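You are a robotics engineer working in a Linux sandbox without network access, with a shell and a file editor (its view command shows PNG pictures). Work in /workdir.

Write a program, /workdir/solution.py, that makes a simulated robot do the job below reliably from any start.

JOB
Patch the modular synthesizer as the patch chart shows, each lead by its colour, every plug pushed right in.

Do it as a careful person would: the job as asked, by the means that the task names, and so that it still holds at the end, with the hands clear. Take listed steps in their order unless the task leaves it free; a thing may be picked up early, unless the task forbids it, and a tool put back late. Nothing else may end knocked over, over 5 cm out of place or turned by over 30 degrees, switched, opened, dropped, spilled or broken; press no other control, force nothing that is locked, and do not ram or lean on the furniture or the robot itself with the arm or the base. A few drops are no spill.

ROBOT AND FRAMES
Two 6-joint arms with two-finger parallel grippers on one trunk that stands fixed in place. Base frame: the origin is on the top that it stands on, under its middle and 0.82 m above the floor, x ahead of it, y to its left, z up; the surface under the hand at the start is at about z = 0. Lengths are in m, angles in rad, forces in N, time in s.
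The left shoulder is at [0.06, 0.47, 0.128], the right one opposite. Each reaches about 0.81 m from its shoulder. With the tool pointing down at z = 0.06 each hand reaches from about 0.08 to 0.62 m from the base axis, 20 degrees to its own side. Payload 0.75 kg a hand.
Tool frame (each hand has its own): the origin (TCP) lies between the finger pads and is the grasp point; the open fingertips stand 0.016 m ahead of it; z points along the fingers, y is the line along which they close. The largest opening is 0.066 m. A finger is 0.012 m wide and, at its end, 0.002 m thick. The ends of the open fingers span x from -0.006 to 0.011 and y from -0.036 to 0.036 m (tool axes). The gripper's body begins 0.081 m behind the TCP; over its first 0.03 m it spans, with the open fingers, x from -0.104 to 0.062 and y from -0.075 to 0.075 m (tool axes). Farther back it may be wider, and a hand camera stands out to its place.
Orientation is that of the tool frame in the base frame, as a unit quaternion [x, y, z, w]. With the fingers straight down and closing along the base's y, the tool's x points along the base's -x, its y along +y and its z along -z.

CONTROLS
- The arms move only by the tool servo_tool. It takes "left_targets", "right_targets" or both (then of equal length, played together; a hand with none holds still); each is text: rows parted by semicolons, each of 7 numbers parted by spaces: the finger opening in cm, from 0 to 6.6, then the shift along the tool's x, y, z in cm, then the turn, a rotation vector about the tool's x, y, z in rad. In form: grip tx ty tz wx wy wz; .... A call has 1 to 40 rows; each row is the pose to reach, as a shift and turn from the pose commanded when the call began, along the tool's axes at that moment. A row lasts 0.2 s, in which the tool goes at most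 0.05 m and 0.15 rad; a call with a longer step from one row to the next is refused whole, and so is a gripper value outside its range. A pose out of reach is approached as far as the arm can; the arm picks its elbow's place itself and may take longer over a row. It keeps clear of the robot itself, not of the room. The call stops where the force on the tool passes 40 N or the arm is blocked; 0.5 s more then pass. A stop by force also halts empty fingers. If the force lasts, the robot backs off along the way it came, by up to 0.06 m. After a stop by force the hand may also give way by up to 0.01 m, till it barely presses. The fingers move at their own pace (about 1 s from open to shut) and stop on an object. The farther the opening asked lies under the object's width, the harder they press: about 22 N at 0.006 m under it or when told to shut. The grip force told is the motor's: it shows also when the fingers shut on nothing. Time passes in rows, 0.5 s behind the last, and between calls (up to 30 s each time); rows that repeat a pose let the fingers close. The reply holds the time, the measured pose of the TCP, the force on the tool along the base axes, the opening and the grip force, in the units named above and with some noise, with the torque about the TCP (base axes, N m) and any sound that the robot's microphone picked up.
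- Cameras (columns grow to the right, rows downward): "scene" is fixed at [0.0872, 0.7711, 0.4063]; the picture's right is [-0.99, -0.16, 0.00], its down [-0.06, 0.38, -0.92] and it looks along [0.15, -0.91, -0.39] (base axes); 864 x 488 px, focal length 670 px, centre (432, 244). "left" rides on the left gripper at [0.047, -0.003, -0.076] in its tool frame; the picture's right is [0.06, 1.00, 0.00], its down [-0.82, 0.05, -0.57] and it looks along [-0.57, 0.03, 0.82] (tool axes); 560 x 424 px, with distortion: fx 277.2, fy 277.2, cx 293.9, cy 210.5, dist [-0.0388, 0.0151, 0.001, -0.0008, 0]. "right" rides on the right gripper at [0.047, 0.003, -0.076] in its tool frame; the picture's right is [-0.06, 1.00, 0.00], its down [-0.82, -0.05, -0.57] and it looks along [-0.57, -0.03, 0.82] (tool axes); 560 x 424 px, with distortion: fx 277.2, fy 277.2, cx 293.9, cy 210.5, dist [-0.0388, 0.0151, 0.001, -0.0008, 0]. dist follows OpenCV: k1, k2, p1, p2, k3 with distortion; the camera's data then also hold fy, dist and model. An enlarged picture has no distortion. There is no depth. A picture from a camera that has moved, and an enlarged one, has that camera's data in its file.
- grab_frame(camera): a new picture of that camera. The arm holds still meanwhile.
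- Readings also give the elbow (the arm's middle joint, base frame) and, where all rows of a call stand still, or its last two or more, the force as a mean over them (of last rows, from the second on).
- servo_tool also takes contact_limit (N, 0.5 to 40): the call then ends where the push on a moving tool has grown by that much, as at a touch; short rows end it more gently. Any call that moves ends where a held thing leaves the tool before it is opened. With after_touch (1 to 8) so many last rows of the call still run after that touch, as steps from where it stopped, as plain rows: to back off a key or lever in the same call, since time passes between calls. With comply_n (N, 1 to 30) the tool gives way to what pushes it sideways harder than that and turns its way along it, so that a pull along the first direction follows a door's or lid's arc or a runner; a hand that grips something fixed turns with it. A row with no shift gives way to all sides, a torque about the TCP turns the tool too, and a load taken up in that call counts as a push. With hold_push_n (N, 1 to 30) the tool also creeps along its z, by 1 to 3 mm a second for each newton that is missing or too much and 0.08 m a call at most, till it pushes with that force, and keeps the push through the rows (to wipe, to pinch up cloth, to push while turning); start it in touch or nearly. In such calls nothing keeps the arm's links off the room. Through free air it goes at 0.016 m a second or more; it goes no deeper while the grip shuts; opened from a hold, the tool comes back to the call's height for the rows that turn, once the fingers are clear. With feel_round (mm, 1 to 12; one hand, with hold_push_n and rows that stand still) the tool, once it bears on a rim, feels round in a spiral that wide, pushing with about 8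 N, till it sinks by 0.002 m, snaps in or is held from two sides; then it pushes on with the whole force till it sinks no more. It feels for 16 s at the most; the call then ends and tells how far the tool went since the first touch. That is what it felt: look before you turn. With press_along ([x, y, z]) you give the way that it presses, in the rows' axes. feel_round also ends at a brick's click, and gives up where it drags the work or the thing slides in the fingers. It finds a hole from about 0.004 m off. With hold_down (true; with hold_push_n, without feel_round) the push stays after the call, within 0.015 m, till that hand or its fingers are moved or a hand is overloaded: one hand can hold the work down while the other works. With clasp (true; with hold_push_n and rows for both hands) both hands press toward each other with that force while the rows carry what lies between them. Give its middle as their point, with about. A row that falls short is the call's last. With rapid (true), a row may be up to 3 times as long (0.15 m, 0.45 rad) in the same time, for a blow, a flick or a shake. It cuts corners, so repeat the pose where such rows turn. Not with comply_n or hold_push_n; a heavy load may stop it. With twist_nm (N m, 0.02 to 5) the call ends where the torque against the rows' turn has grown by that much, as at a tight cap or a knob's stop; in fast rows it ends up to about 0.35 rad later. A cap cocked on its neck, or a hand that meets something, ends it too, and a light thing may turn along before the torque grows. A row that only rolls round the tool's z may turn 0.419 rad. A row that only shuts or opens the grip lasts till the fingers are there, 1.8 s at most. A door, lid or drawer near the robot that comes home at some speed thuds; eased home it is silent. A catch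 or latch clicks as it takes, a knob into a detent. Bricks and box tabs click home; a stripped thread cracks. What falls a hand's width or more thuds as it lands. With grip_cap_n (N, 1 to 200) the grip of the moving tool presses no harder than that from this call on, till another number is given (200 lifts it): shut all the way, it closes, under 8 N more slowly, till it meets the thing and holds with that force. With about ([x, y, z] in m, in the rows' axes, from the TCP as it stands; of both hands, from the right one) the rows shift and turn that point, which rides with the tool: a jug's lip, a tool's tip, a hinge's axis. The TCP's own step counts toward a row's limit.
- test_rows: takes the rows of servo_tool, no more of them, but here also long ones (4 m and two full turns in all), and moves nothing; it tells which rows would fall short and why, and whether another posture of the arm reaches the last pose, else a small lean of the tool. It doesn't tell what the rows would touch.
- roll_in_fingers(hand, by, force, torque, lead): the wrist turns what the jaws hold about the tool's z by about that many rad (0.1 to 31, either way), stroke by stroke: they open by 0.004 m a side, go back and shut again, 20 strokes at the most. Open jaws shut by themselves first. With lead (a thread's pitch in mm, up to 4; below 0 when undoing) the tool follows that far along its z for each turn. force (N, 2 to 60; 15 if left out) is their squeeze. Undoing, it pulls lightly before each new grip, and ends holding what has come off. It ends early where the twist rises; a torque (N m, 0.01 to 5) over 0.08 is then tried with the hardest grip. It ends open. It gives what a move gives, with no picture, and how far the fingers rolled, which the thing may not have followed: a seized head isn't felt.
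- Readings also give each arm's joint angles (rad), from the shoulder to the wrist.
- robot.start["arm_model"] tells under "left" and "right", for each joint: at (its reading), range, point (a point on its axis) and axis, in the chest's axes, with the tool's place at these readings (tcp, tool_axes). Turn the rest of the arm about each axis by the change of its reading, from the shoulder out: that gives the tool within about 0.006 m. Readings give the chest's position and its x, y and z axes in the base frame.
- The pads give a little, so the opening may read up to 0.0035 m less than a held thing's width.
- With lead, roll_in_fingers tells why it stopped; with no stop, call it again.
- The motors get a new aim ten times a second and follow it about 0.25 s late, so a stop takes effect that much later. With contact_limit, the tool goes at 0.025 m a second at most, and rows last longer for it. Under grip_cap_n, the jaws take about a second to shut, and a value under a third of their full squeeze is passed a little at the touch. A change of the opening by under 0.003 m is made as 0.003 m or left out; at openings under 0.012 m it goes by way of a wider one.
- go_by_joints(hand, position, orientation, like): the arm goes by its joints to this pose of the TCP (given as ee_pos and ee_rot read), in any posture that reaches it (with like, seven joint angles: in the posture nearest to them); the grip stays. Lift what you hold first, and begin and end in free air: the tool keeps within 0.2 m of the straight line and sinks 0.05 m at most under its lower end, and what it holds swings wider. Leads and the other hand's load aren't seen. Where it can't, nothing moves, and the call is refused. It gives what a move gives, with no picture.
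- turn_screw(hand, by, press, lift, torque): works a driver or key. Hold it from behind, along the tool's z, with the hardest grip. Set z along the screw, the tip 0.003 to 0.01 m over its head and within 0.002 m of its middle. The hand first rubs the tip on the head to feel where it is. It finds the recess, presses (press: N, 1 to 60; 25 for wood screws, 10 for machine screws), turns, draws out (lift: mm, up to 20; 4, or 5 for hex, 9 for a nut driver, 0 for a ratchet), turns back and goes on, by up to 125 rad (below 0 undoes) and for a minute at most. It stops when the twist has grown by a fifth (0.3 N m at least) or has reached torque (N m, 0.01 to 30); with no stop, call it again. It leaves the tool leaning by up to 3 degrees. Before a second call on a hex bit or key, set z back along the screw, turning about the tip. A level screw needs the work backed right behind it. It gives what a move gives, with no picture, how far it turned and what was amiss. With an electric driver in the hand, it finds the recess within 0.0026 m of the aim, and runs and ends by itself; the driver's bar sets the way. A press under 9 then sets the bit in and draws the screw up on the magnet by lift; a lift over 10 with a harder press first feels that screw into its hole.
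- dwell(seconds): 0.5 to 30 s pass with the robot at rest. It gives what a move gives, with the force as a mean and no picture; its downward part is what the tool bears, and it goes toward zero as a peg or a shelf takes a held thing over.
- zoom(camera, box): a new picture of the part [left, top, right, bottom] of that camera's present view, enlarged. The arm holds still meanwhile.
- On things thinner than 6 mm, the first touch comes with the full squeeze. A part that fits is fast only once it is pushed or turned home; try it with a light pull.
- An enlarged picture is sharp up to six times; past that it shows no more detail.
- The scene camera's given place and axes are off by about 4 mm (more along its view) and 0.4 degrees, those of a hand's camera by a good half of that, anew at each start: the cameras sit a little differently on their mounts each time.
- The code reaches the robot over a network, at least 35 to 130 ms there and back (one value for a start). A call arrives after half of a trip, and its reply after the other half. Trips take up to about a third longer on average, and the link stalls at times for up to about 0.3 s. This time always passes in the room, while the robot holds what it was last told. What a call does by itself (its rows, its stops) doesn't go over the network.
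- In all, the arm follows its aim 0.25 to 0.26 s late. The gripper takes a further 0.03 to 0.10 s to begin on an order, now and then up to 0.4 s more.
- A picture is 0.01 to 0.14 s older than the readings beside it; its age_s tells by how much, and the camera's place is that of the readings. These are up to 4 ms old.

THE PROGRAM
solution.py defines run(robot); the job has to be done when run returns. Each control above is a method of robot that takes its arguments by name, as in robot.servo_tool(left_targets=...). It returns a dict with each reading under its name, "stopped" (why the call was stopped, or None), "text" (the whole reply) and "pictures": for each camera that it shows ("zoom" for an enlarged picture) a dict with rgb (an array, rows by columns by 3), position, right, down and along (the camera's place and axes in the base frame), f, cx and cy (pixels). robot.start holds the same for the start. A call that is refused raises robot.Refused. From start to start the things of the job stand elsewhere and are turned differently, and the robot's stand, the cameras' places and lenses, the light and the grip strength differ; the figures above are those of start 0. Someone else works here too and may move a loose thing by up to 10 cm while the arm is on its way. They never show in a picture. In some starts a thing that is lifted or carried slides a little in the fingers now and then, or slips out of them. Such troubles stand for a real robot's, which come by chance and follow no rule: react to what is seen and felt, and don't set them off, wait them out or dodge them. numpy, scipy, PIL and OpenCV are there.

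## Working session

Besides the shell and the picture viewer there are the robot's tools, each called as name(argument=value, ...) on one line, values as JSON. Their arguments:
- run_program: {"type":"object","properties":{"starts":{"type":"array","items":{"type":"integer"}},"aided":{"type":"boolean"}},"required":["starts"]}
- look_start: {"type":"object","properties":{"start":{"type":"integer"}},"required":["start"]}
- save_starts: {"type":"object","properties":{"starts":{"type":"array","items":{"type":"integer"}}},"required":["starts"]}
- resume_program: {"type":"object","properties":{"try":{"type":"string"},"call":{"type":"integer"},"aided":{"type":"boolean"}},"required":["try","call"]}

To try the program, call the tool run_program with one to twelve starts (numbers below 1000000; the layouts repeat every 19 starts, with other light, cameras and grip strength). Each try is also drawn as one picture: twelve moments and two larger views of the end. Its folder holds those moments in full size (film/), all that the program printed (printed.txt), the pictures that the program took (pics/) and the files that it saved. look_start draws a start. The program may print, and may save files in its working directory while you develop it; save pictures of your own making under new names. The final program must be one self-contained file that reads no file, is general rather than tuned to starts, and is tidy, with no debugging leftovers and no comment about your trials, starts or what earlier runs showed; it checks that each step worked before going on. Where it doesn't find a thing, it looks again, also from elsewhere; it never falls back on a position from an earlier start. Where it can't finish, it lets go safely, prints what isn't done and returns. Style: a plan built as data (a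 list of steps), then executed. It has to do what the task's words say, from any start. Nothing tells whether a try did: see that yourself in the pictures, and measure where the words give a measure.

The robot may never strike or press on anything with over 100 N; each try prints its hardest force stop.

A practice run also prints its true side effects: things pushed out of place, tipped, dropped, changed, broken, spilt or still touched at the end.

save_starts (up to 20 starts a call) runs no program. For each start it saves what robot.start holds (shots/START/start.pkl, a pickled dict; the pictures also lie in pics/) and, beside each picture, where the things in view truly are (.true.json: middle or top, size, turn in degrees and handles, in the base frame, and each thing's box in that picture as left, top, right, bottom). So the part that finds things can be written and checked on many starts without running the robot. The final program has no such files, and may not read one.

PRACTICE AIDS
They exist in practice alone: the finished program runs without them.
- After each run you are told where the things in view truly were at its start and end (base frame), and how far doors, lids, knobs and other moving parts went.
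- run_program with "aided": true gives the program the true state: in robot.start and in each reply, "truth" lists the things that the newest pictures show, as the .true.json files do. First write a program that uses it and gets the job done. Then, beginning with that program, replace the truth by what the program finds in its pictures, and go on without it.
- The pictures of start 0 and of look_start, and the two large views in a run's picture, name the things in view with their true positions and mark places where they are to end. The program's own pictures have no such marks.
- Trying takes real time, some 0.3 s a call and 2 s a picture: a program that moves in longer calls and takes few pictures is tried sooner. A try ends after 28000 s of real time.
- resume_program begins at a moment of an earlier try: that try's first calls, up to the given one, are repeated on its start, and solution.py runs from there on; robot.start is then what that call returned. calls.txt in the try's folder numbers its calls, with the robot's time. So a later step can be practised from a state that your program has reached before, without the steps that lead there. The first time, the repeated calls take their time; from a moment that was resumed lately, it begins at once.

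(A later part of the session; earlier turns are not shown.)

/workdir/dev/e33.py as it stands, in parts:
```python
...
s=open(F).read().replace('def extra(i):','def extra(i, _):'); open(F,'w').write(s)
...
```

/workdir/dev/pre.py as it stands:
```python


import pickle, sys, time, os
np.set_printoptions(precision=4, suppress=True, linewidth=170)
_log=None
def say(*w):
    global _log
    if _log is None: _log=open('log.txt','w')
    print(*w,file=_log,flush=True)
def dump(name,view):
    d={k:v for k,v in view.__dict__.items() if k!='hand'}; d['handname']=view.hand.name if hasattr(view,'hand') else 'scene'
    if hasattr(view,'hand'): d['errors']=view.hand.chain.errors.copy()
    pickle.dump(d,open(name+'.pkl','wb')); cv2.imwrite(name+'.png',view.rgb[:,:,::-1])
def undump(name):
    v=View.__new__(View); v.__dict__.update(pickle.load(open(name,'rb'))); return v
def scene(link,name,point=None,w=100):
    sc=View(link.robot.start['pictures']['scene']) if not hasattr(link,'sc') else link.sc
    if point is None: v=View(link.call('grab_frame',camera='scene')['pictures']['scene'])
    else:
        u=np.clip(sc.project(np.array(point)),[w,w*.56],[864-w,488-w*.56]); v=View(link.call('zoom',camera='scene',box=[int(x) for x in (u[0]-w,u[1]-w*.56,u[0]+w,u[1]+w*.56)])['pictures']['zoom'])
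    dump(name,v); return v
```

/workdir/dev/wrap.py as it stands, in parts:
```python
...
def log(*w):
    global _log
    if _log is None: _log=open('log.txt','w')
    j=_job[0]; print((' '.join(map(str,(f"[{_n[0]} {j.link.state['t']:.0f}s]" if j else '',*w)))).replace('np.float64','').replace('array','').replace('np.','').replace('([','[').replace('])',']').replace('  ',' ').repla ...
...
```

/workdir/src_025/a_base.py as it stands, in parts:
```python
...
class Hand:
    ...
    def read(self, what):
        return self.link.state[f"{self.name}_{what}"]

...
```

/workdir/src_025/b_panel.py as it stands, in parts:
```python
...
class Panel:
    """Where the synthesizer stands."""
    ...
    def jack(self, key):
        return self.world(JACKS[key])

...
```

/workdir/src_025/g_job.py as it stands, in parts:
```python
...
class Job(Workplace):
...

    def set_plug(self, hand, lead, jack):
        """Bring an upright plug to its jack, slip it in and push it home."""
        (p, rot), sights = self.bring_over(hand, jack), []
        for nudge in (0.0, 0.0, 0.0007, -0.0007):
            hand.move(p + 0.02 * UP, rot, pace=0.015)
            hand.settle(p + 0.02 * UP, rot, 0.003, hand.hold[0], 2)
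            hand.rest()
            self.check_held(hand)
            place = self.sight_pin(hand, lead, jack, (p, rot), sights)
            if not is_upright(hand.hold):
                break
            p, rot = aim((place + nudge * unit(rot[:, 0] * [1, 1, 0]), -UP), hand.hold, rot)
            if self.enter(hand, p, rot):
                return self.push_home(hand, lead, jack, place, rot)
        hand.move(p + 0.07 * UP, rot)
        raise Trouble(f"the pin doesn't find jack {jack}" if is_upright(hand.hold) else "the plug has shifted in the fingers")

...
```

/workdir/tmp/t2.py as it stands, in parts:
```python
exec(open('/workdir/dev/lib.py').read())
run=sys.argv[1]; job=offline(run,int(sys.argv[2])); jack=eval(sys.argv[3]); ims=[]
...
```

View /workdir/tmp/m.png

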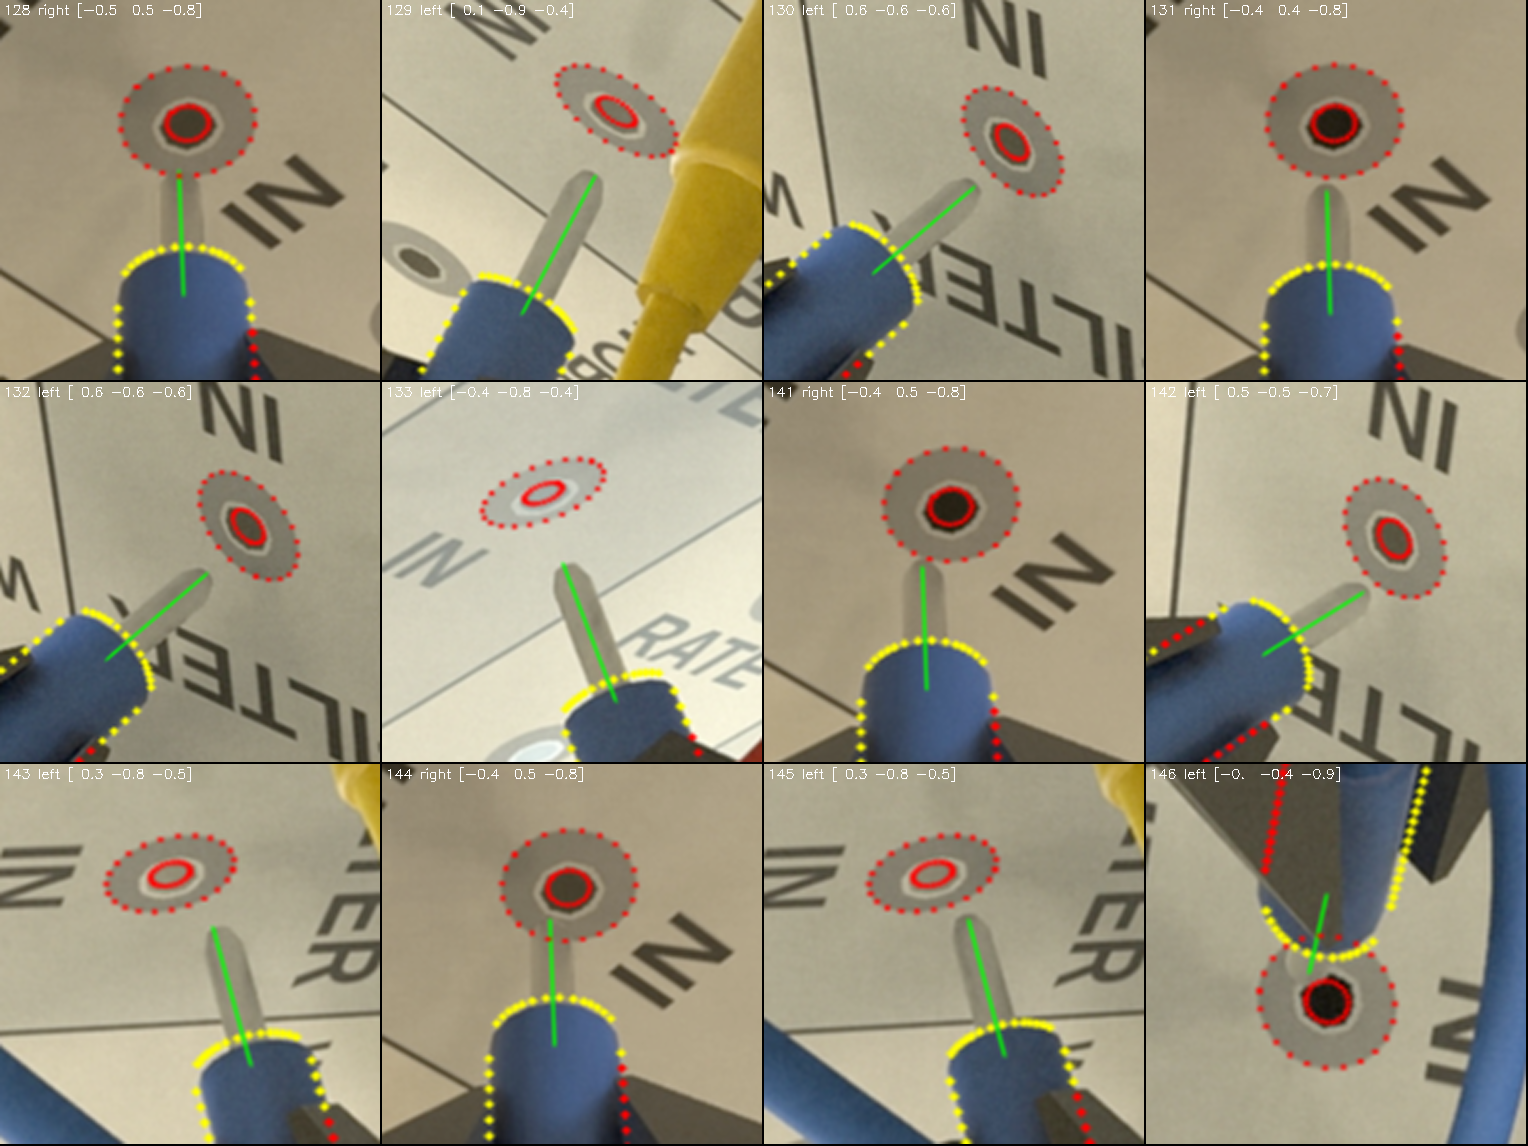

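```bash
cd /workdir; cat > tmp/t3.py <<'E'
import re,glob,sys,numpy as np
exec(open('/workdir/dev/lib.py').read())
num=lambda s:np.array([float(x) for x in re.findall(r'-?\d+\.?\d*',s)])
for f in sorted(glob.glob('/workdir/runs/02[5-9]*/log.txt')):
    P=None; print(f)
    for l in open(f):
        l=l[l.find(']')+2:]
        if l.startswith('panel'): P=Panel(*num(l)[:3])
        if 'place_panel (True' in l: P=Panel(*num(l)[:3]/1000)
        if l.startswith('set_plug'): jack=tuple(num(l).astype(int)); hand=l.split()[1]
        if l.startswith(' pin'): sh=num(l[l.find('shift'):])[:2]
        if l.startswith(' sink'): s=num(l)
        if l.startswith(' enter'):
            pl=P.jack(jack)[:2]*1000+sh; n=num(l)
            print(hand[0],tuple(map(int,jack)),'OK ' if 'True' in l else 'no ','from',(s[:3]-np.r_[pl,54]).round(1),'to',(s[3:]-np.r_[pl,54]).round(1),'h',n[0],'F',n[1:4],'x',n[4:6])
E
python3 tmp/t3.py
```

```text
/workdir/runs/025_start24/log.txt
r (0, 0) OK  from [0.5 0.6 6.4] to [1.1 0.5 1.6] h 10.5 F [-3.8 -4.5  3. ] x [ 0.31 -0.84]
r (1, 0) no  from [0.5 0.  1.6] to [ 0.7  0.3 -0.5] h 12.9 F [ 2.   1.8 12.8] x [ 0.08 -0.88]
r (1, 0) OK  from [ 0.2 -0.1  3.2] to [-0.1  0.  -1.1] h 8.9 F [1.3 4.  6.4] x [ 0.08 -0.87]
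l (2, 0) OK  from [0.3 0.  0.1] to [-0.3 -0.3 -1.6] h 6.1 F [-0.6  1.1  4.6] x [-0.08  0.89]
l (0, 1) OK  from [ 0.  -0.5  1.3] to [-0.1 -0.4 -0.7] h 10.9 F [ 1.4 -1.9  5.4] x [-0.54  0.65]
r (1, 2) OK  from [0.  0.2 1.8] to [-0.1  0.3 -1.3] h 9.3 F [-0.4 -0.1  6. ] x [-0.45 -0.79]
l (3, 0) OK  from [-0.2 -0.4  2.9] to [-0.7 -0.7 -0.9] h 5.9 F [ 2.9 -4.6  5.5] x [-0.86  0.15]
r (3, 1) OK  from [0.9 0.6 5. ] to [ 0.4  0.3 -1.4] h 9.8 F [3.5 4.7 6.7] x [-0.51 -0.74]
r (4, 1) OK  from [0.6 0.  2.2] to [ 0.2 -0.2 -1.5] h 6.1 F [2.2 0.7 6.4] x [ 0.08 -0.89]
r (5, 0) OK  from [-0.1  0.5  3. ] to [-0.1  0.1 -1.4] h 7.0 F [2.4 2.8 4.2] x [-0.58  0.69]
l (3, 2) OK  from [ 0.1 -0.6  2.7] to [-0.1 -0.6 -0.7] h 9.7 F [ 2.7 -6.7  7.7] x [-0.58  0.7 ]
r (5, 1) OK  from [0.7 0.5 3.3] to [-0.1  0.5 -3.5] h 10.2 F [-1.8 -2.5  2.6] x [-0.88  0.15]
l (2, 1) OK  from [ 0.1 -0.   0.8] to [ 0.3  0.2 -3.1] h 6.2 F [ 2.7 -1.4  6.4] x [-0.64  0.64]
/workdir/runs/025_start26/log.txt
r (0, 0) OK  from [0.2 0.4 2.8] to [-0.3  0.  -0.9] h 9.2 F [2.2 1.9 7.2] x [ 0.51 -0.73]
r (1, 0) OK  from [ 0.8 -0.1  2.8] to [ 0.2 -0.2 -1.1] h 8.3 F [1.3 4.2 4.5] x [-0.38 -0.81]
r (2, 0) OK  from [0.2 0.6 1.3] to [ 0.5  0.1 -2.9] h 6.6 F [0.3 0.2 4.7] x [-0.86  0.23]
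r (0, 1) OK  from [0.5 0.9 6.4] to [ 0.4 -0.6 -2.1] h 4.0 F [-0.1  4.  15.2] x [-0.58  0.69]
r (1, 2) OK  from [0.7 1.  5.4] to [-0.6  0.7 -2.6] h 6.8 F [-1.4 -1.9 15.6] x [-0.3  -0.83]
r (3, 0) no  from [0.4 0.2 2. ] to [ 0.1 -0.  -0.2] h 13.2 F [ 1.5 -2.1 16.9] x [ 0.64 -0.64]
r (3, 0) no  from [0.5 0.5 4.4] to [-0.2  0.1 -1.1] h 12.4 F [ 0.5 -3.  17.7] x [ 0.65 -0.64]
r (3, 0) no  from [1.1 0.2 3.6] to [ 0.1 -0.2 -0.6] h 12.9 F [ 0.5 -2.1 12.6] x [ 0.65 -0.65]
r (3, 0) no  from [-0.   0.6  4.3] to [-0.7 -0.  -0.6] h 12.9 F [ 0.5 -3.8 18.3] x [ 0.65 -0.64]
r (3, 0) no  from [0.5 0.7 3.1] to [-0.2  0.4 -0.1] h 13.2 F [ 0.9 -1.9 15.9] x [ 0.59 -0.7 ]
r (3, 0) no  from [1.1 0.4 5. ] to [ 0.6  0.1 -0.1] h 13.5 F [ 2.1 -1.2 16.4] x [ 0.59 -0.7 ]
r (3, 0) OK  from [ 1.5 -0.1  6.5] to [-0.9 -1.2 -2.8] h 4.7 F [-1.8 -3.2 11.1] x [ 0.58 -0.69]
r (3, 1) OK  from [0.7 0.5 3.6] to [-0.2  0.3 -2.1] h 6.6 F [1.3 0.4 5.7] x [-0.82 -0.38]
r (4, 1) no  from [0.3 0.3 1.3] to [ 0.6 -0.   0. ] h 13.6 F [-0.9 -1.5 14.8] x [ 0.  -0.9]
r (4, 1) no  from [1.3 0.6 5.5] to [1.1 1.  0.6] h 13.8 F [ 3.2  1.2 14.3] x [ 0.   -0.89]
r (4, 1) no  from [ 1.1 -0.1  3.7] to [ 0.2  0.1 -0.8] h 12.7 F [-0.4 -0.8 11.4] x [ 0.   -0.87]
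r (4, 1) no  from [0.5 0.8 3.3] to [-0.   0.9  0. ] h 13.3 F [-1.  -2.3 11.7] x [ 0.   -0.86]
r (4, 1) OK  from [0.6 0.1 4.2] to [-0.4  0.2 -1.6] h 6.9 F [-3.  -1.3  5.6] x [-0.08 -0.82]
r (5, 0) OK  from [-0.2  0.3  1.4] to [ 0.5 -0.2 -2.6] h 7.7 F [-0.4 -0.3  4.3] x [-0.47  0.67]
r (3, 2) OK  from [0.2 1.1 5.1] to [ 0.7 -0.4 -1.9] h 2.6 F [0.6 1.1 6.8] x [-0.51  0.73]
r (5, 1) OK  from [-0.3  0.2  0.5] to [-0.  -0.1 -1.5] h 8.7 F [1.5 0.8 6.6] x [-0.89  0.24]
r (2, 1) OK  from [0.3 0.4 1.4] to [ 0.6 -0.6 -1.5] h 5.4 F [-1.   0.  10.1] x [-0.52  0.74]
```

```bash
cd /workdir; cat src/b_panel.py
```

```text
# ---------------------------------------------------------------- the panel

def finger_outlines(view, tcp, axes, opening, place=None, camera_axes=None):
    """The convex outlines, in pixels, of a hand's two fingers."""
    shape = np.array([[0.008, 0, 0.017], [-0.007, 0, 0.017], [0.008, 0.003, 0.017], [0.021, 0.0, -0.05],
                      [-0.02, 0, -0.06], [0.021, 0.036, -0.036], [0.02, 0.04, -0.06], [-0.02, 0.04, -0.06]])
    return [cv2.convexHull(view.project(tcp + ((shape + [0, opening / 2, 0]) * [1, side, 1]) @ axes.T,
                                        place, camera_axes).astype(np.float32)) for side in (1, -1)]


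def behind_fingers(outlines, pixels, margin=0.0):
    return np.array([any(cv2.pointPolygonTest(o, (float(u), float(v)), True) > -margin for o in outlines)
                     for u, v in pixels])


def find_grid(points, is_basis):
    """Number points that form a grid of six columns and three rows: {(column, row): index}.

    `is_basis` tells whether two steps may be those to the next column and the next row.  The
    points found must span the whole grid, so that their numbering is beyond doubt.
    """
    best = {}
    for i, seed in enumerate(points):
        if i in best.values():
            continue
        near = np.argsort(norm(points - seed))[1:9]
        for j, k in itertools.permutations(near, 2):
            if not is_basis(points[j] - seed, points[k] - seed):
                continue
            found = grow_grid(points, {(0, 0): i, (1, 0): j, (0, 1): k})
            for c0, r0 in itertools.product(range(-5, 1), range(-2, 1)):
                window = {(c - c0, r - r0): n for (c, r), n in found.items() if (c - c0, r - r0) in JACKS}
                rows = np.bincount([r for _, r in window], minlength=3)
                if len(window) > len(best) and rows.min() >= 2 and len({c for c, _ in window}) == 6:
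                    best = window
    return best


def grow_grid(points, found):
    while True:
        nodes, places = np.array(list(found), float), points[list(found.values())]
        mapping = None
        if len(found) >= 8 and np.sum(np.unique(nodes[:, 1], return_counts=True)[1] >= 3) >= 2:
            mapping = cv2.findHomography(nodes, places)[0]
        if mapping is None:
            mapping = np.vstack([np.linalg.lstsq(np.c_[nodes, np.ones(len(nodes))], places, rcond=None)[0].T, [0, 0, 1]])
        count = len(found)
        for node in {(c + a, r + b) for c, r in found for a in (-1, 0, 1) for b in (-1, 0, 1)} - set(found):
            here, below = cv2.perspectiveTransform(np.array([[node, (node[0], node[1] + 1)]], float), mapping)[0]
            n = int(np.argmin(norm(points - here)))
            if norm(points[n] - here) < 0.14 * norm(below - here) and n not in found.values():
                found[node] = n
        if len(found) == count or len(found) > 30:
            return found


def ring_middles(view, raster, step):
    """The points of a level raster at which the picture shows a jack's grey ring."""
    grey = cv2.GaussianBlur(view.sample(view.grey(), raster), (0, 0), 0.0005 / step)

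    def shifted(radius, angle):
        shift = np.c_[np.eye(2), radius / step * np.array([np.cos(angle), np.sin(angle)])]
        return cv2.warpAffine(grey, shift, grey.shape[::-1])

    contrasts = []
    for angle in np.arange(16) * np.pi / 8:
        outside = shifted(1.27 * RING_RADIUS, angle)
        contrasts.append((outside - shifted(0.73 * RING_RADIUS, angle)) / (outside + 20))
    score = np.sort(contrasts, 0)[:3].mean(0)
    return raster[(score == ndimage.maximum_filter(score, int(0.012 / step))) & (score > 0.08)]


def measure_ring(view, grey, middle, reach=0.0018):
    """The pixel of the middle of the ring that lies near `middle`; None if no ring is seen there."""
    angles = np.arange(32) * np.pi / 16
    ways = np.c_[np.cos(angles), np.sin(angles), np.zeros(32)]
    basis = np.c_[ways[:, :2], np.ones(32)]
    for reach in (reach, 0.0016, 0.0014):
        radii = RING_RADIUS + np.linspace(-reach, reach, 37)
        profile = view.sample(grey, middle + radii[None, :, None] * ways[:, None])
        rise = np.maximum(np.gradient(ndimage.gaussian_filter1d(profile, 2, axis=1), axis=1), 0) ** 2
        edge = (rise * radii).sum(1) / (rise.sum(1) + 1e-9)
        ratio = profile[:, -5:].mean(1) / (profile[:, :5].mean(1) + 1)
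        plausible = (ratio > 1.1) & (ratio < 2.6)
        if plausible.sum() < 14:
            return None
        fit, weight = np.array([0, 0, RING_RADIUS]), plausible.astype(float)
        for scale in (0.0006, 0.0003, 0.00015, 0.00015):
            fit = np.linalg.lstsq(basis * weight[:, None], edge * weight, rcond=None)[0]
            weight = plausible / (1 + ((edge - basis @ fit) / scale) ** 2)
        middle = middle + [fit[0], fit[1], 0.0]
    if (weight > 0.4).sum() < 16 or abs(fit[2] - RING_RADIUS) > 0.0005:
        return None
    return view.project(middle)


def resect(view, points, pixels, spread):
    """Set a view's camera so that it shows `points` at `pixels`; returns the misses in pixels."""
    place, axes = view.place, view.axes
    spread, x, weight = np.repeat(spread, 3), np.zeros(6), np.ones(len(points))

    def misses(x):
        return view.project(points, place + x[:3], turn(x[3:]) @ axes) - pixels

    for scale in (3.0, 1.0, 0.4, 0.4):
        x, info = gauss_newton(lambda x: np.r_[(misses(x) * weight[:, None]).ravel() / 0.1, x / spread],
                               x, np.full(6, 1e-6), 2)
        weight = 1 / np.sqrt(1 + (norm(misses(x)) / (scale * view.focal[0] / 280)) ** 2)
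    view.place, view.axes = place + x[:3], turn(x[3:]) @ axes
    view.info = info - np.diag(spread ** -2.0)
    return norm(misses(x))


class Panel:
    """Where the synthesizer stands."""

    def __init__(self, x, y, yaw):
        self.stand = np.array([x, y, yaw])
        self.centre, self.axes = np.array([x, y, PANEL_Z]), turn([0, 0, yaw])

    def world(self, local):
        return self.centre + local @ self.axes.T

    def local(self, points):
        return (points - self.centre) @ self.axes

    def jack(self, key):
        return self.world(JACKS[key])

    def rings(self, view, reach=0.0018):
        """The jacks whose rings a view shows about where they should be, with their pixels."""
        grey = view.grey()
        seen = {key: measure_ring(view, grey, self.jack(key), reach) for key in JACKS
                if view.shows(view.project(self.jack(key)), 3)}
        return {key: pixel for key, pixel in seen.items() if pixel is not None}

    def fix_view(self, view, rings, spread):
        return resect(view, np.array([self.jack(k) for k in rings]), np.array(list(rings.values())), spread)


def panel_through(keys, places):
    """The panel that has these jacks at these places."""
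    local = np.array([JACKS[key] for key in keys])
    a, b = local - local.mean(0), places - places.mean(0)
    yaw = np.arctan2(np.cross(a, b)[:, 2].sum(), (a * b).sum())
    return Panel(*(places.mean(0) - spin(UP, yaw) @ local.mean(0))[:2], yaw)


def spot_panel(view):
    """Search a view for the grid of jacks: the panel as this view places it, and the rings' pixels."""
    step = 0.0009
    middle = view.on_level(view.size * [0.5, 0.3], PANEL_Z)[0]
    places = ring_middles(view, level_map(middle, np.eye(3), (0.22, 0.32), step), step)

    def is_basis(a, b):
        return (0.037 < norm(a) < 0.061 and 0.58 < norm(b) / norm(a) < 0.85 and unit(a)[1] < -0.7
                and unit(b)[0] < -0.7 and abs(unit(a) @ unit(b)) < 0.3)

    found = find_grid(places[:, :2], is_basis) if len(places) >= 9 else {}
    if len(found) < 9:
        return None, {}
    places = places[list(found.values())]
    return panel_through(found, places), dict(zip(found, view.project(places)))


def guess_panel(view, panel):
    """About where a calibrated view shows the white face of the panel, which may have been moved."""
    step = 0.002
    local = level_map(np.zeros(3), np.eye(3), HALF_CASE + 0.01, step)
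    pattern = np.where(np.all(np.abs(local[..., :2]) < HALF_CASE - [0, 0.01], axis=-1), 1.0, -2.0)
    shade = (view.rgb / view.white).min(2)
    whiteness = np.clip(5 * (shade / np.percentile(shade, 97) - 0.6), -1, 1).astype(np.float32)
    for outline_ in finger_outlines(view, view.tcp, view.tool_axes, view.opening):
        cv2.fillConvexPoly(whiteness, outline_.astype(np.int32), 0.0)
    guesses = []
    for yaw in panel.stand[2] + np.radians(np.arange(-24, 25, 2)):
        raster = level_map(panel.centre, spin(UP, yaw), HALF_CASE + 0.13, step)
        match = cv2.matchTemplate(view.sample(whiteness, raster), pattern.astype(np.float32), cv2.TM_CCORR)
        _, score, _, (j, i) = cv2.minMaxLoc(match)
        guesses.append((score, Panel(*raster[i + pattern.shape[0] // 2, j + pattern.shape[1] // 2, :2], yaw)))
    return max(guesses, key=lambda guess: guess[0])[1]


def refine_panel(view, guess):
    """The panel by the rings that a calibrated view shows near a guess; None if there are too few."""
    seen = ring_middles(view, level_map(guess.centre, guess.axes, HALF_CASE + 0.02, 0.0009), 0.0009)
    pairs, best = [(key, place) for key in JACKS for place in seen if norm(place - guess.jack(key)) < 0.011], {}
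    for pair in itertools.combinations(pairs, 2):
        trial = panel_through([key for key, _ in pair], np.array([place for _, place in pair]))
        best = max(best, {key: place for key, place in pairs if norm(place - trial.jack(key)) < 0.0015}, key=len)
    rings = panel_through(best, np.array(list(best.values()))).rings(view) if len(best) >= 2 else {}
    return panel_through(rings, view.on_level(list(rings.values()), PANEL_Z)) if len(rings) >= 3 else None


def sharpen(view, panel, rings):
    """Set a view's camera by the rings it shows; tells whether they fit well."""
    for _ in range(2):
        panel.fix_view(view, rings, (0.1, 0.3))
        rings = panel.rings(view)
        if len(rings) < 9:
            return False
    return np.median(panel.fix_view(view, rings, (0.1, 0.3))) < 0.25


class Calibration:
    """Fits the errors of both arms and the panel's place to all sightings of the panel."""
    NOISE = np.array([0.0003] * 3 + [0.0008] * 3)

    def __init__(self, hands):
        self.hands, self.sightings, self.panel = hands, [], None
        self.whites = {name: [] for name in hands}

    def add(self, view):
        panel, rings = spot_panel(view)
        if panel is None or not sharpen(view, self.panel or panel, rings):
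            return False
        self.panel = self.panel or panel
        beside = view.sample(view.rgb.astype(np.float32), self.panel.world(GRID[:, None] + 0.013 * np.array([Y, -Y])))
        self.whites[view.hand.name].append(np.median(beside.reshape(-1, 3), 0))
        view.hand.white = np.median(self.whites[view.hand.name], 0)
        to_panel = np.kron(np.eye(2), self.panel.axes)
        doubt = np.linalg.inv(to_panel.T @ view.info @ to_panel) + np.diag(self.NOISE ** 2)
        self.sightings.append((view, self.panel.local(view.place), self.panel.axes.T @ view.axes,
                               np.linalg.cholesky(np.linalg.inv(doubt)).T))
        self.solve()
        return True

    def misses(self, x, sightings):
        panel, errors = Panel(*x[-3:]), dict(zip(HANDS, np.split(x[:-3], 2)))
        out = []
        for view, place, axes, weight in sightings:
            p, rot = view.hand.chain.true_camera(view.joints, view.told_place, view.told_axes, errors[view.hand.name])
            out.append(weight @ np.r_[panel.local(p) - place, turn_of(panel.axes.T @ rot @ axes.T)])
        return np.array(out)

    def solve(self):
        x = np.concatenate([self.hands[h].chain.errors for h in HANDS] + [self.panel.stand])
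        spread = np.tile(Chain.SPREAD, 2)
        x, _ = gauss_newton(lambda x: np.r_[self.misses(x, self.sightings).ravel(), x[:-3] / spread],
                            x, np.full(len(x), 1e-5), 2)
        for name, errors in zip(HANDS, np.split(x[:-3], 2)):
            self.hands[name].chain.errors = errors
        self.panel = Panel(*x[-3:])
        self.worst = norm(self.misses(x, self.sightings))

    def viewpoints(self, hand, count):
        """Varied poses from which a hand sees the whole grid, each telling the most that is new."""
        rng, n, options = np.random.default_rng(0), 2500, []
        side = np.sign(hand.chain.shoulder[1])
        rot = tool_axes(np.pi + side * rng.uniform(-1.3, 1.9, n), rng.uniform(-0.7, 0.7, n), rng.uniform(-0.6, 0.6, n))
        aim = self.panel.world(GRID.mean(0) + rng.uniform(-0.03, 0.03, (n, 3)) * [1, 1, 0])
        p = aim - rot @ unit([-0.2, 0, 1]) * rng.uniform(0.19, 0.36, (n, 1)) - rot @ hand.mount[0]
        q = hand.chain.true_joints(p, rot)
        fit = ((hand.chain.room(q) > 0.15) & (np.abs(q[:, 3]) < 1.7) & (p[:, 2] > 0.16) & (p[:, 0] > 0.14)
               & (p[:, 0] < self.panel.centre[0] + 0.07) & (norm(p[:, :2]) > 0.21))
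        for i in np.flatnonzero(fit):
            camera = hand.camera_at(p[i], rot[i])
            pixels = hand.lens.project(self.panel.world(GRID), *camera)
            hidden = behind_fingers(finger_outlines(hand.lens, p[i], rot[i], 0.066, *camera), pixels, 8)
            if np.sum(hand.lens.shows(pixels, 15) & ~hidden) >= 17 and len(options) < 80:
                options.append((q[i], self.sensitivity(hand, q[i])))
        info, chosen = np.diag(Chain.SPREAD ** -2.0), []
        while options and len(chosen) < count:
            gains = [np.linalg.slogdet(info + jac.T @ jac)[1] for _, jac in options]
            q, jac = options.pop(int(np.argmax(gains)))
            info += jac.T @ jac
            chosen.append(q)
        return sorted(chosen, key=lambda q: q[5])

    def sensitivity(self, hand, q):
        p, rot = hand.chain.read_pose(q)
        told = p + rot @ hand.mount[0], rot @ hand.mount[1]
        moved = [hand.chain.true_camera(q, *told, 1e-4 * d) for d in np.eye(len(Chain.SPREAD))]
        return np.array([np.r_[a - told[0], turn_of(b @ told[1].T)] / self.NOISE for a, b in moved]).T / 1e-4
```

```bash
cd /workdir; cat src/d_plug.py src/d_plug2.py; sed -n 304,386p runs/025_start26/log.txt | cut -c1-190
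```

```text
# ---------------------------------------------------------------- seeing plugs

# A plug's pose is a pair: the middle of its shoulder, where the pin leaves the barrel, and the
# way its pin points.
PIN, BARREL, RELIEF, PIN_RADIUS, BARREL_RADIUS = 0.0137, 0.024, 0.0095, 0.00175, 0.005
FLANK = np.r_[np.c_[np.linspace(0.001, 0.022, 15), np.full(15, BARREL_RADIUS)],
              np.c_[np.linspace(0.0255, 0.0325, 6), np.linspace(0.0037, 0.0029, 6)]]
RIMS = [(0.0, BARREL_RADIUS, (0.1, 0.3, 0.45, 0.55, 0.65, 0.75, 0.85), 1),
        (BARREL, 0.0047, (0.9,), -1), (BARREL + RELIEF, 0.0028, (0.8,), -1)]


def middle_of(plug):
    return plug[0] - plug[1] * BARREL / 2


def to_world(pose, plug):
    return pose[0] + apply(pose[1], plug[0]), apply(pose[1], plug[1])


def to_tool(pose, plug):
    return (plug[0] - pose[0]) @ pose[1], plug[1] @ pose[1]


def chroma(rgb, white):
    """Colours as complex numbers: the angle is the hue and the length the saturation."""
    balanced = rgb / white * white.mean()
    arrow = balanced @ np.exp(2j * np.pi * np.arange(3) / 3)
    top = balanced.max(-1)
    return arrow / (np.abs(arrow) + 1e-6) * (top - balanced.min(-1)) / (top + 4)


def is_warm(colour):
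    """Whether a colour is among the reds and yellows, whose hues lie close together."""
    return -0.3 < np.angle(colour) < 1.2


def likeness(view, colour):
    """How much each pixel has of a colour: about 1 on a lead of that colour."""
    if not hasattr(view, "chroma"):
        smooth = cv2.GaussianBlur(view.rgb.astype(np.float32), (0, 0), 0.8)
        view.chroma, view.light = chroma(smooth, view.white), (smooth / view.white).max(2).astype(np.float32)
    ratio = view.chroma / colour
    tolerance = 0.2 if is_warm(colour) else 0.4 + 1.5 * beyond(0.35, view.light)
    return (np.minimum(np.abs(ratio), 1.1) * np.exp(-(np.angle(ratio) / tolerance) ** 4)).astype(np.float32)


def outline(plug, eye, flanks=FLANK, rims=RIMS):
    """Points on the outline of a plug as seen from `eye`, and the outward ways."""
    shoulder, axis = plug
    sight = unit(shoulder - eye)
    side, ahead, slant = unit(np.cross(axis, sight)), unit(axis - (axis @ sight) * sight), axis @ sight
    bulge = np.cross(side, axis) * np.sign(np.cross(side, axis) @ ahead + 1e-9)
    points = [shoulder - flanks[:, :1] * axis + sign * flanks[:, 1:] * side for sign in (1, -1)]
    ways = [np.tile(sign * side, (len(flanks), 1)) for sign in (1, -1)]
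    for back, radius, sines, sign in rims:
        sin = np.r_[sines, np.negative(sines)][:, None]
        cos = sign * np.sqrt(1 - sin ** 2)
        points.append(shoulder - back * axis + radius * (sin * side + cos * bulge))
        ways.append(sin * abs(slant) * side + cos * ahead)
    points, ways = np.vstack(points), np.vstack(ways)
    rays = unit(points - eye)
    return points, unit(ways - np.sum(ways * rays, 1, keepdims=True) * rays)


def pin_outline(plug, eye):
    """The same for the pin, as far as the barrel doesn't hide it."""
    slant = min(plug[1] @ unit(plug[0] - eye), 0.87)
    first = 0.001 + BARREL_RADIUS * max(slant, 0.0) / np.sqrt(1 - slant ** 2)
    flanks = np.c_[-np.linspace(first, PIN - 0.002, 9), np.full(9, PIN_RADIUS)]
    return outline(plug, eye, flanks, [(-PIN, 0.0008, (0.1, 0.3, 0.5), 1)])


def in_sight(view, points):
    """Which points lie in the picture and behind no part of either hand."""
    back = unit(view.place - points)
    seen = view.shows(view.project(points), 2)
    for pose, opening in view.hands:
        seen &= ~gripper(opening).blocks(into(pose, points + 0.001 * back), into(pose, view.place - 0.025 * back))
    return seen


def edges(view, image, points, ways, reach, either=False):
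    """How far outward of each point the image falls off (or changes `either` way), and how clearly."""
    if len(points) == 0:
        return np.zeros(0), np.zeros(0)
    steps = np.linspace(-reach, reach, 41)
    profile = ndimage.gaussian_filter1d(view.sample(image, points[:, None] + steps[:, None] * ways[:, None]), 1.5, axis=1)
    slope = np.gradient(profile, axis=1)
    fall = np.abs(slope) if either else np.maximum(-slope, 0)
    peak = np.argmax((np.sqrt(fall) if either else fall) * np.exp(-(steps / reach) ** 2), axis=1)
    near = np.abs(steps - steps[peak, None]) <= max(reach / 4, 0.0003)
    return (fall * near) @ steps / (np.sum(fall * near, 1) + 1e-9), np.abs(np.sum(slope * near, 1))


def fit_plug(views, colour, guess, doubt=(0.004, 0.004, 0.15), reach=0.003, pin=False):
    """Fit a plug's outline to the views, from a guess whose place, height and way are off by about `doubt`.

    Returns the pose as the first view places it and, for each view, the shares of the outline in
    sight that were found: of the coloured part, of its rims and, if asked for, of the pin.  The
    other cameras may be a little out of place.
    """
    count, size = len(views), 6 + 4 * len(views)
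    parts = [(i, outline, likeness(view, colour)) for i, view in enumerate(views)]
    if pin:
        parts += [(i, pin_outline, 4 * np.log(cv2.GaussianBlur(view.grey(), (0, 0), 1.0) + 10)) for i, view in enumerate(views)]
    plug, slack = guess, np.zeros((count, 4))
    spread = np.r_[np.repeat(doubt, (2, 1, 3)), [1e-5, 1e-5, 1e-5, 0.0002], np.tile([0.0004, 0.0004, 0.0004, 0.0002], count - 1)]
    for reach in (reach, reach, 0.6 * reach, 0.0012, 0.0008, 0.0008):
        centre, rows, found = middle_of(plug), [], []
        for k, (i, shape, image) in enumerate(parts):
            points, ways = shape(plug, views[i].place)
            seen = in_sight(views[i], points)
            if shape is pin_outline:
                seen &= views[i].sample(np.abs(views[i].chroma), (points + 0.001 * ways)[None])[0] < 0.4
            points, ways = points[seen], ways[seen]
            rows.append(np.zeros((len(points), size)))
            rows[-1][:, :6] = np.c_[ways, np.cross(points - centre, ways)]
            rows[-1][:, 6 + 4 * i:10 + 4 * i] = np.c_[ways, np.full(len(ways), shape is outline)]
            miss, clarity = edges(views[i], image, points + slack[i, :3], ways, reach, shape is pin_outline)
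            found.append([miss + ways @ slack[i, :3], clarity, np.full(len(ways), k), np.flatnonzero(seen) >= 2 * len(FLANK)])
        rows, (misses, clarity, part, on_rim) = np.vstack(rows), np.hstack(found)
        back = np.r_[middle_of(guess) - centre, np.cross(plug[1], guess[1]), np.zeros(size - 6)]
        weight = clear = (clarity > 0.2) * 1.0
        for scale in (reach / 2, reach / 4, reach / 6):
            info = rows.T @ (rows * weight[:, None]) / scale ** 2 + np.diag(spread ** -2.0)
            x = np.linalg.solve(info, rows.T @ (misses * weight) / scale ** 2 + back / spread ** 2)
            weight = clear / (1 + ((rows @ x - misses) / scale) ** 2) ** 2
        axis, slack = turn(x[3:6]) @ plug[1], x[6:].reshape(-1, 4)
        plug = centre + x[:3] + axis * BARREL / 2, axis
    good = clear * (np.abs(rows @ x - misses) < 0.0003)

    def shares(first, among, least):
        return np.array([good[among & (part == k)].sum() / max(np.sum(among & (part == k)), least)
                         for k in range(first, first + count)])

    return plug, (shares(0, True, 20), shares(0, on_rim > 0, 10), shares(count, True, 20))


# Places on and beside a plug, as (behind the shoulder, aside), and what their colour counts for it.
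PATTERN = np.array([(0.001 * back, 0.001 * side, weight) for backs, sides, weight in (
    ((2, 7, 12, 17, 22), (-3.3, 3.3), 0.07), ((12, 27, 31, 36), (0,), 0.075),
    ((2, 7, 12, 17, 22), (-7.5, 7.5), -0.06), ((29, 34), (-5.8, 5.8), -0.06), ((-5, -9), (-2.5, 0, 2.5), -0.07))
    for back in backs for side in sides])


def plug_scores(views, images, middles, axes):
    """How well the two best views show plugs at these poses: up to 1."""
    scores = []
    for view, image in zip(views, images):
        sides = unit(np.cross(axes, middles - view.place))
        points = (middles[:, None] + (BARREL / 2 - PATTERN[:, :1]) * axes[:, None] + PATTERN[:, 1:2] * sides[:, None])
        scores.append(view.sample(image, points) @ PATTERN[:, 2])
    second, first = np.sort(scores, 0)[-2:]
    return 0.7 * second + 0.3 * first


def search_plugs(views, colour, near, within, least=0.7):
    """The poses at which two or more views show a plug of this colour near a point, best first."""
    rng, images, found = np.random.default_rng(0), [likeness(view, colour) for view in views], []
    ways = unit(rng.normal(size=(150, 3)) * [1, 1, 0.7])
    for view, image in zip(views, images):
        radius = BARREL_RADIUS * view.focal[0] / norm(near - view.place)
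        thick = cv2.GaussianBlur(image, (0, 0), 0.9 * radius)
        peaks = np.argwhere((thick == ndimage.maximum_filter(thick, int(3 * radius) + 1)) & (thick > 0.36))
        for v, u in sorted(peaks, key=lambda peak: -thick[tuple(peak)])[:6]:
            line = view.place + np.arange(0.06, 0.6, 0.003)[:, None] * view.rays([[u, v]])
            line = line[(line[:, 2] > 0.002) & (norm(line - near) < within)]
            if len(line):
                line = line[np.sort([w.sample(i, line[None])[0] for w, i in zip(views, images)], 0)[-2] > 0.3][:200]
            if len(line) == 0:
                continue
            middles, axes = np.repeat(line, len(ways), 0), np.tile(ways, (len(line), 1))
            for size in (1.0, 0.6, 0.35, 0.2, 0.0):
                scores = plug_scores(views, images, middles, axes)
                best = np.repeat(np.argsort(-scores)[:20], 40)
                middles = middles[best] + size * rng.normal(0, 0.003, (len(best), 3))
                axes = unit(axes[best] + size * rng.normal(0, 0.25, (len(best), 3)))
            found.append((scores.max(), (middles[0] + axes[0] * BARREL / 2, axes[0])))
    plugs = []
    for score, plug in sorted(found, key=lambda item: -item[0]):
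        if score > least and all(norm(middle_of(plug) - middle_of(other)) > 0.011 for other in plugs):
            plugs.append(plug)
    return plugs


def measure_plug(views, colour, guess):
    """The exact pose of a plug that is about at `guess`; None if the views don't show one there."""
    def refined(start):
        plug, shares = fit_plug(views, colour, fit_plug(views, colour, start, reach=0.004)[0])
        return plug, np.sort(shares[0])[-2:]

    plug, found = refined(guess)
    if found[0] < 0.55:
        for other, shares in map(refined, search_plugs(views, colour, middle_of(guess), 0.03, 0.55)[:2]):
            if shares[0] > 0.5 and shares.sum() > max(found.sum() + 0.2, 1.25):
                plug, found = other, shares
    return plug if found[0] > 0.25 and found[1] > 0.5 else None


def measure_pin(views, colour, guess):
    """The exact pose of a held plug whose pin stands out against the panel, and whether it is sure.

    The first view is the holder's own, which leaves the plug's distance and slant in doubt.
    """
    sight, tip = unit(guess[0] - views[0].place), guess[0] + PIN * guess[1]
    side, fits = unit(np.cross(guess[1], sight)), []
    for depth, tilt in itertools.product((0.0, -0.002, 0.002), (0.0, -0.1, 0.1)):
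        axis = spin(side, tilt) @ guess[1]
        fits.append(fit_plug(views, colour, (tip + depth * sight - PIN * axis, axis), (0.003, 0.003, 0.1), 0.0015, pin=True))
    plug, (barrel, _, pin) = max(fits, key=lambda fit: np.sum(fit[1][0] + fit[1][2]))
    return plug, np.sum((pin > 0.65) & (barrel > 0.4)) >= 2


def measure_seat(views, colour, place):
    """How far a plug stands out of the jack at `place`; None if the views don't show that."""
    fits = [fit_plug(views, colour, (place + z * UP, -UP), (0.0007, 0.003, 0.03), 0.0015) for z in np.arange(0, 0.014, 0.0025)]
    plug, (whole, rims, _) = max(fits, key=lambda fit: np.sum(fit[1][0] + fit[1][1]))
    sure = np.any((whole > 0.6) & (rims > 0.6)) or np.sum((whole > 0.4) & (rims > 0.4)) >= 2
    return plug[0][2] - place[2] if sure and norm((plug[0] - place)[:2]) < 0.0025 else None


# ---------------------------------------------------------------- seeing cords

# A cord is a row of points, STEP apart, from the top of one plug to that of the other.
CORD, STEP = 0.3, 0.006


def top_of(plug, further=0.0):
    return plug[0] - plug[1] * (BARREL + RELIEF + further)


def arch(plug, other):
    """A guess at the cord between two plugs."""
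    s = np.linspace(0, 1, round(CORD / STEP) + 1)[:, None]
    for reach in np.arange(0.02, 0.25, 0.01):
        cord = ((1 - s) ** 3 * top_of(plug) + 3 * (1 - s) ** 2 * s * top_of(plug, reach)
                + 3 * (1 - s) * s ** 2 * top_of(other, reach) + s ** 3 * top_of(other))
        if norm(np.diff(cord, axis=0)).sum() > CORD - 0.01:
            break
    return cord


def tint(rgb):
    return rgb @ np.exp(2j * np.pi * np.arange(3) / 3) / (rgb.max(-1) + 0.04)


def strands(view, colour):
    """The log odds, for each pixel, that a cord of this colour lies there over the pixels around it."""
    if not hasattr(view, "ground"):
        view.tint = tint(cv2.GaussianBlur(view.rgb.astype(np.float32), (0, 0), 0.7) / view.white)
        view.ground = tint(cv2.medianBlur(view.rgb, 25) / view.white)
        pixels = np.mgrid[2:view.size[0]:4, 2:view.size[1]:4].T
        free = in_sight(view, view.place + 0.3 * view.rays(pixels)).reshape(pixels.shape[:2])
        view.free = cv2.resize(free.astype(np.float32), view.rgb.shape[1::-1]) > 0.9
    share = (view.tint - view.ground) / (0.8 * colour - view.ground + 1e-6)
    tolerance = 0.33 if is_warm(colour) else 0.6
    share = np.clip(share.real, 0, 1) * np.exp(-(np.angle(share) / tolerance) ** 4) * (np.abs(colour - view.ground) > 0.2)
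    covered = 0.12 * (np.abs(view.tint - view.ground) > 0.3)
    return (view.free * np.log((0.1 + cv2.GaussianBlur(np.maximum(share, covered), (0, 0), 1.0)) / 0.4)).astype(np.float32)


def trace_cord(views, colour, plug, other=None, length=CORD):
    """Follow a cord from a plug, up to the other one if that is known.

    Returns the cord, and how well the views bear it out: above 0 if at all.
    """
    rng, images, count = np.random.default_rng(0), [strands(view, colour) for view in views], round(length / STEP)
    paths, ways, scores = top_of(plug)[None, None], -plug[1][None], np.zeros(1)
    for i in range(count):
        parents = np.repeat(np.arange(len(paths)), 16000 // len(paths))
        turned = unit(ways[parents] + rng.normal(0, 0.3, (len(parents), 3)) * rng.uniform(0.4, 1.5, (len(parents), 1)))
        points = paths[parents, -1] + STEP * turned
        gains = sum(view.sample(image, points[None])[0] for view, image in zip(views, images)) / len(views)
        totals = scores[parents] + gains - 1.5 * (1 - dot(turned, ways[parents])) - 300 * beyond(0.0, points[:, 2])
        if other is not None:
            left = STEP * (count - 1 - i)
            totals -= 100 * beyond(norm(points - top_of(other, min(left, 0.01))), beyond(left, 0.01) + 0.004)
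        order = np.argsort(-totals)
        cells = np.floor(np.c_[points / 0.005, turned / 0.6][order]) @ 200.0 ** np.arange(6)
        keep = order[np.sort(np.unique(cells, return_index=True)[1])[:1000]]
        paths, ways = np.concatenate([paths[parents[keep]], points[keep, None]], 1), turned[keep]
        scores = totals[keep] - 0.8 * np.any(norm(paths[:, :-4] - paths[:, -1:]) < 0.0045, axis=1)
    return paths[np.argmax(scores)], scores.max() / count
[940 1580s]  trace red [168,169,170] 2 0.38 zmax 114.5 mid [464. -79. 91.]
[940 1580s]  trace yellow [168,169,170] 2 0.4 zmax 131.6 mid [ 438. -109. 132.]
[940 1580s]  trace blue [168,169,170] 2 0.51 zmax 151.8 mid [386. -78. 135.]
[940 1580s]  search purple [168,169,170] []
[940 1580s]  trace purple [168,169,170] 1 0.01 zmax 104.1 mid [ 418. -236.  46.]
[944 1592s]  search purple [168,169,170,171] []
[944 1592s]  trace purple [168,169,170,171] 1 -0.2 zmax 104.1 mid [ 418. -236.  46.]
[947 1598s]  search purple [168,169,170,171,172] [[456.0,-86.0,14.0],[0.4,0.9,0.0],0.73)]
[947 1598s]  trace purple [168,169,170,171,172] 2 -0.08 zmax 109.3 mid [ 417. -240.  51.]
[947 1598s] STATE 7 call 947
[947 1598s] plug_in purple (4,1)
[947 1598s] pick_up purple (4,1)
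[947 1598s]  grasp left ((81.9),'[10.7 0. 17.8][-120.  0.]',(0.009)) {'left': inf,'right': (0.4)}
[947 1598s]  grasp right ((69.5),'[15.9 0. 14.9][75. 0.]',(0.015)) {'left': inf,'right': (0.4)}
[951 1608s]  route right pick_up 33 brush [(29,(0.9)),(30,(1.3)),(31,(1.5)),(32,(1.8))] stretch 0
[955 1618s]  measure [174,173] ([456.8,-84.8,12.9],[ 0.4,0.92,-0.02],'d',[ 1.1,0.9,-1.3],[0.98,1. ])
[955 1618s]  grasp right ((62.1),'[-9.7 0. 11.5][-90.  0.]',(0.015)) {'left': inf,'right': (0.4)}
[955 1618s]  route right pick_up 50 brush [(0,(1.2)),(1,(1.1)),(2,(0.9)),(43,(0.9)),(44,(1.1)),(45,(1.2)),(46,(1.3)),(47,(1.1))] stretch 0
[968 1644s] REPLY stopped in row 2 (right hand): the held thing left the tool; the commanded pose is now the measured one ['stops so far: 1','stopped in row 2 (right hand): the held thing le
[969 1645s] SAY purple lead,jack (4,1): the right hand was stopped: stopped in row 2 (right hand): the held thing left the tool; the commanded pose is now the measured one; trying again
[969 1645s] recover purple (4,1)
[972 1649s] survey
[972 1649s]  route right survey 35 brush [(0,(2.7)),(1,(1.8)),(2,(1.3)),(3,(1.3)),(4,(1.2)),(5,(1.0))] stretch 0
[985 1680s]  place_panel (True,[ 338.8,-164.3,-56.8])
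[985 1680s]  trace red [175,176,177] 2 0.24 zmax 99.5 mid [439. -69. 21.]
[985 1680s]  trace yellow [175,176,177] 2 0.31 zmax 95.4 mid [440. -94. 44.]
[985 1680s]  trace blue [175,176,177] 2 0.48 zmax 131.0 mid [387. -73. 108.]
[985 1680s]  search purple [175,176,177] [[514.0,45.0,37.0],[-0.2,-0.3,0.9],0.7)]
[985 1680s]  trace purple [175,176,177] 1 0.31 zmax 106.0 mid [ 418. -239.  48.]
[988 1688s]  search purple [175,176,177,178] [[580.0,-224.0,150.0],[-0.3,0.2,0.9],0.78),[580.0,-171.0,157.0],[-0.2,-0.1,1.0],0.78),[593.0,-229.0,115.0],[0.4,-0.1,-0.9],0.75),[514.0,45.0,37.0
[988 1688s]  trace purple [175,176,177,178] 1 0.34 zmax 105.8 mid [ 418. -238.  47.]
[992 1698s]  search purple [175,176,177,178,179] [[580.0,-224.0,150.0],[-0.3,0.2,0.9],0.78),[580.0,-171.0,157.0],[-0.2,-0.1,1.0],0.78),[593.0,-229.0,115.0],[0.4,-0.1,-0.9],0.75),[514.0,45.0,
[992 1698s]  trace purple [175,176,177,178,179] 2 0.2 zmax 109.5 mid [ 418. -238.  54.]
[992 1698s] pick_up purple (4,1)
[992 1698s]  grasp left ((37.0),'[10.7 0. 17.8][-120.  0.]',(0.009)) {'left': inf,'right': (0.4)}
[992 1698s]  grasp right ((12.0),'[20.7 0. 18.2][75. 0.]',(0.024)) {'left': inf,'right': (0.4)}
[1000 1719s]  measure [181,180] ([455.3,-83.9,13.4],[ 0.35,0.93,-0.01],'d',[ 0.,0.7,-0.5],[0.98,0.82])
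[1000 1719s]  grasp right ((13.1),'[20.7 0. 18.2][75. 0.]',(0.024)) {'left': inf,'right': (0.4)}
[1009 1729s]  close_on ('right','[20.7 0. 18.2][75. 0.]','w',0.0085,'at',[ 450.,-107.7, 27.3],'z',[-0.15,0.32,-0.93],'err',[0.5,0.2,1.9])
[1011 1731s] hand_over right purple (4,1)
[1020 1748s]  measure [182,183] ([396.9,31.1,137.7],[0.26,0.95,0.15],'d',[-1.3,0.1,-2.6],[0.87,0.84])
[1028 1757s]  close_on ('left','[10.6 0. 15.8][-120.  0.]','w',0.0019,'at',[397.5,47.,147.4],'z',[ 0.28,-0.47,-0.84],'err',[ 0.1,-0.4,-0.2])
[1032 1760s] hand_over left purple (4,1)
[1043 1780s]  measure [184,185] ([407.7,-72.,229.1],[-0.01,0.96,-0.28],'d',[ 0.3,-0.2,0.8],[0.93,0.85])
[1050 1788s]  close_on ('right','[ 8.8 0. 23.3][25. 0.]','w',0.0087,'at',[409.3,-94.1,236.6],'z',[-0.28,0.77,-0.58],'err',[ 0.1,1.3,-1. ])
[1054 1792s] set_plug right purple (4,1)
[1065 1814s]  measure [187,188] ([ 316.2,-235.9, 74.7],[-0.01,-0.02,-1. ],'d',[-0.9,-0.1,1.6],[0.82,0.93])
[1065 1814s]  pin [187,188] True dtip [ 0.3 0. -0.1] [0.9 0.9] [0.8 1. ] shift [[0.5,0.8],[0.5,0.8]]
[1065 1814s]  sight_pin ('right','[ 8.3 0.8 21.9][26. 0.]')
[1072 1824s]  sink [ 316. -234.  55.3] [ 316.3 -234.3  54. ]
[1074 1826s]  push ((13.6),[-0.9,-1.5,14.8]
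[1074 1826s]  enter (False,(13.6),[-0.9,-1.5,14.8],'x',[ 0.,-0.9,-0.44])
[1081 1834s]  measure [189,190,191] ([ 316.,-235.1, 72.5],[-0.01,-0.03,-1. ],'d',[-0.1,-0.3,0.3],[0.8,0.91,0.74])
[1081 1834s]  pin [189,190,191] True dtip [ 0.1 0.3 -0.1] [0.8 0.9 0.8] [1. 0.8 1. ] shift [[0.3,0.8],[0.3,0.8]]
[1081 1834s]  sight_pin ('right','[ 8.4 0.8 21.7][27. 0.]')
[1083 1838s]  sink [ 316.8 -233.7  59.5] [ 316.6 -233.3  54.6]
[1085 1841s]  push ((13.8),[3.2,1.2,14.3]
[1085 1841s]  enter (False,(13.8),[3.2,1.2,14.3],'x',[ 0.,-0.89,-0.46])
[1092 1848s]  measure [192,193,194] ([ 316.2,-233.6, 73.4],[-0.,-0.07,-1. ],'d',[-0.1,-0.7,0.2],[0.88,0.74,0.86])
[1092 1848s]  pin [192,193,194] True dtip [ 0.1 0.7 -0.2] [0.8 0.7 0.9] [0.9 0.9 0.9] shift [[0.4,0.8],[0.4,0.8]]
[1092 1848s]  sight_pin ('right','[ 8.7 0.8 21.5][30. 0.]')
[1097 1856s]  sink [ 316.7 -234.4  57.7] [ 315.8 -234.2  53.2]
[1099 1858s]  push ((12.7),[-0.4,-0.8,11.4]
[1099 1858s]  enter (False,(12.7),[-0.4,-0.8,11.4],'x',[ 0.,-0.87,-0.5 ])
[1107 1867s]  measure [195,196,197] ([ 315.9,-236.2, 74.7],[-0.,-0.04,-1. ],'d',[-0.,-1.1,0.5],[0.86,0.84,0.8 ])
[1107 1867s]  pin [195,196,197] True dtip [-0.  0.8 -0.1] [0.9 0.8 0.7] [1. 1. 0.5] shift [[0.4,0.4],[0.4,0.4]]
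[1107 1867s]  sight_pin ('right','[ 9.1 0.8 20.8][31. 1.]')
[1114 1878s]  sink [ 316.1 -233.9  57.3] [ 315.6 -233.8  54. ]
[1116 1880s]  push ((13.3),[-1.0,-2.3,11.7]
[1116 1880s]  enter (False,(13.3),[-1.0,-2.3,11.7],'x',[ 0.,-0.86,-0.51])
[1117 1882s] SAY purple lead,jack (4,1): the pin doesn't find jack (4,1); trying again
[1117 1882s] recover purple (4,1)
[1117 1882s] set_plug right purple (4,1)
[1127 1893s]  measure [199,200] ([ 317.1,-235.4, 74.1],[ 0.01,-0.08,-1. ],'d',[-0.2,-0.7,0.6],[0.8,0.91])
[1127 1893s]  pin [199,200] True dtip [ 0.  0.6 -0.3] [0.8 0.9] [1. 1.] shift [[0.4,0.6],[0.4,0.6]]
[1127 1893s]  sight_pin ('right','[ 9.3 0.9 20.2][34. -0.]')
[1131 1900s]  sink [ 316.2 -234.4  58.2] [ 315.2 -234.3  52.4]
[1133 1902s]  push ((6.9),[-3.0,-1.3,5.6]
[1133 1902s]  enter (True,(6.9),[-3.0,-1.3,5.6],'x',[-0.08,-0.82,-0.56])
[1139 1910s]  push ((-0.1),[-1.3,-3.0,26.1]
[1142 1911s]  seat purple [201,202] 0.1
[1147 1914s]  seat purple [203,204] -0.3
[1148 1914s] survey
```

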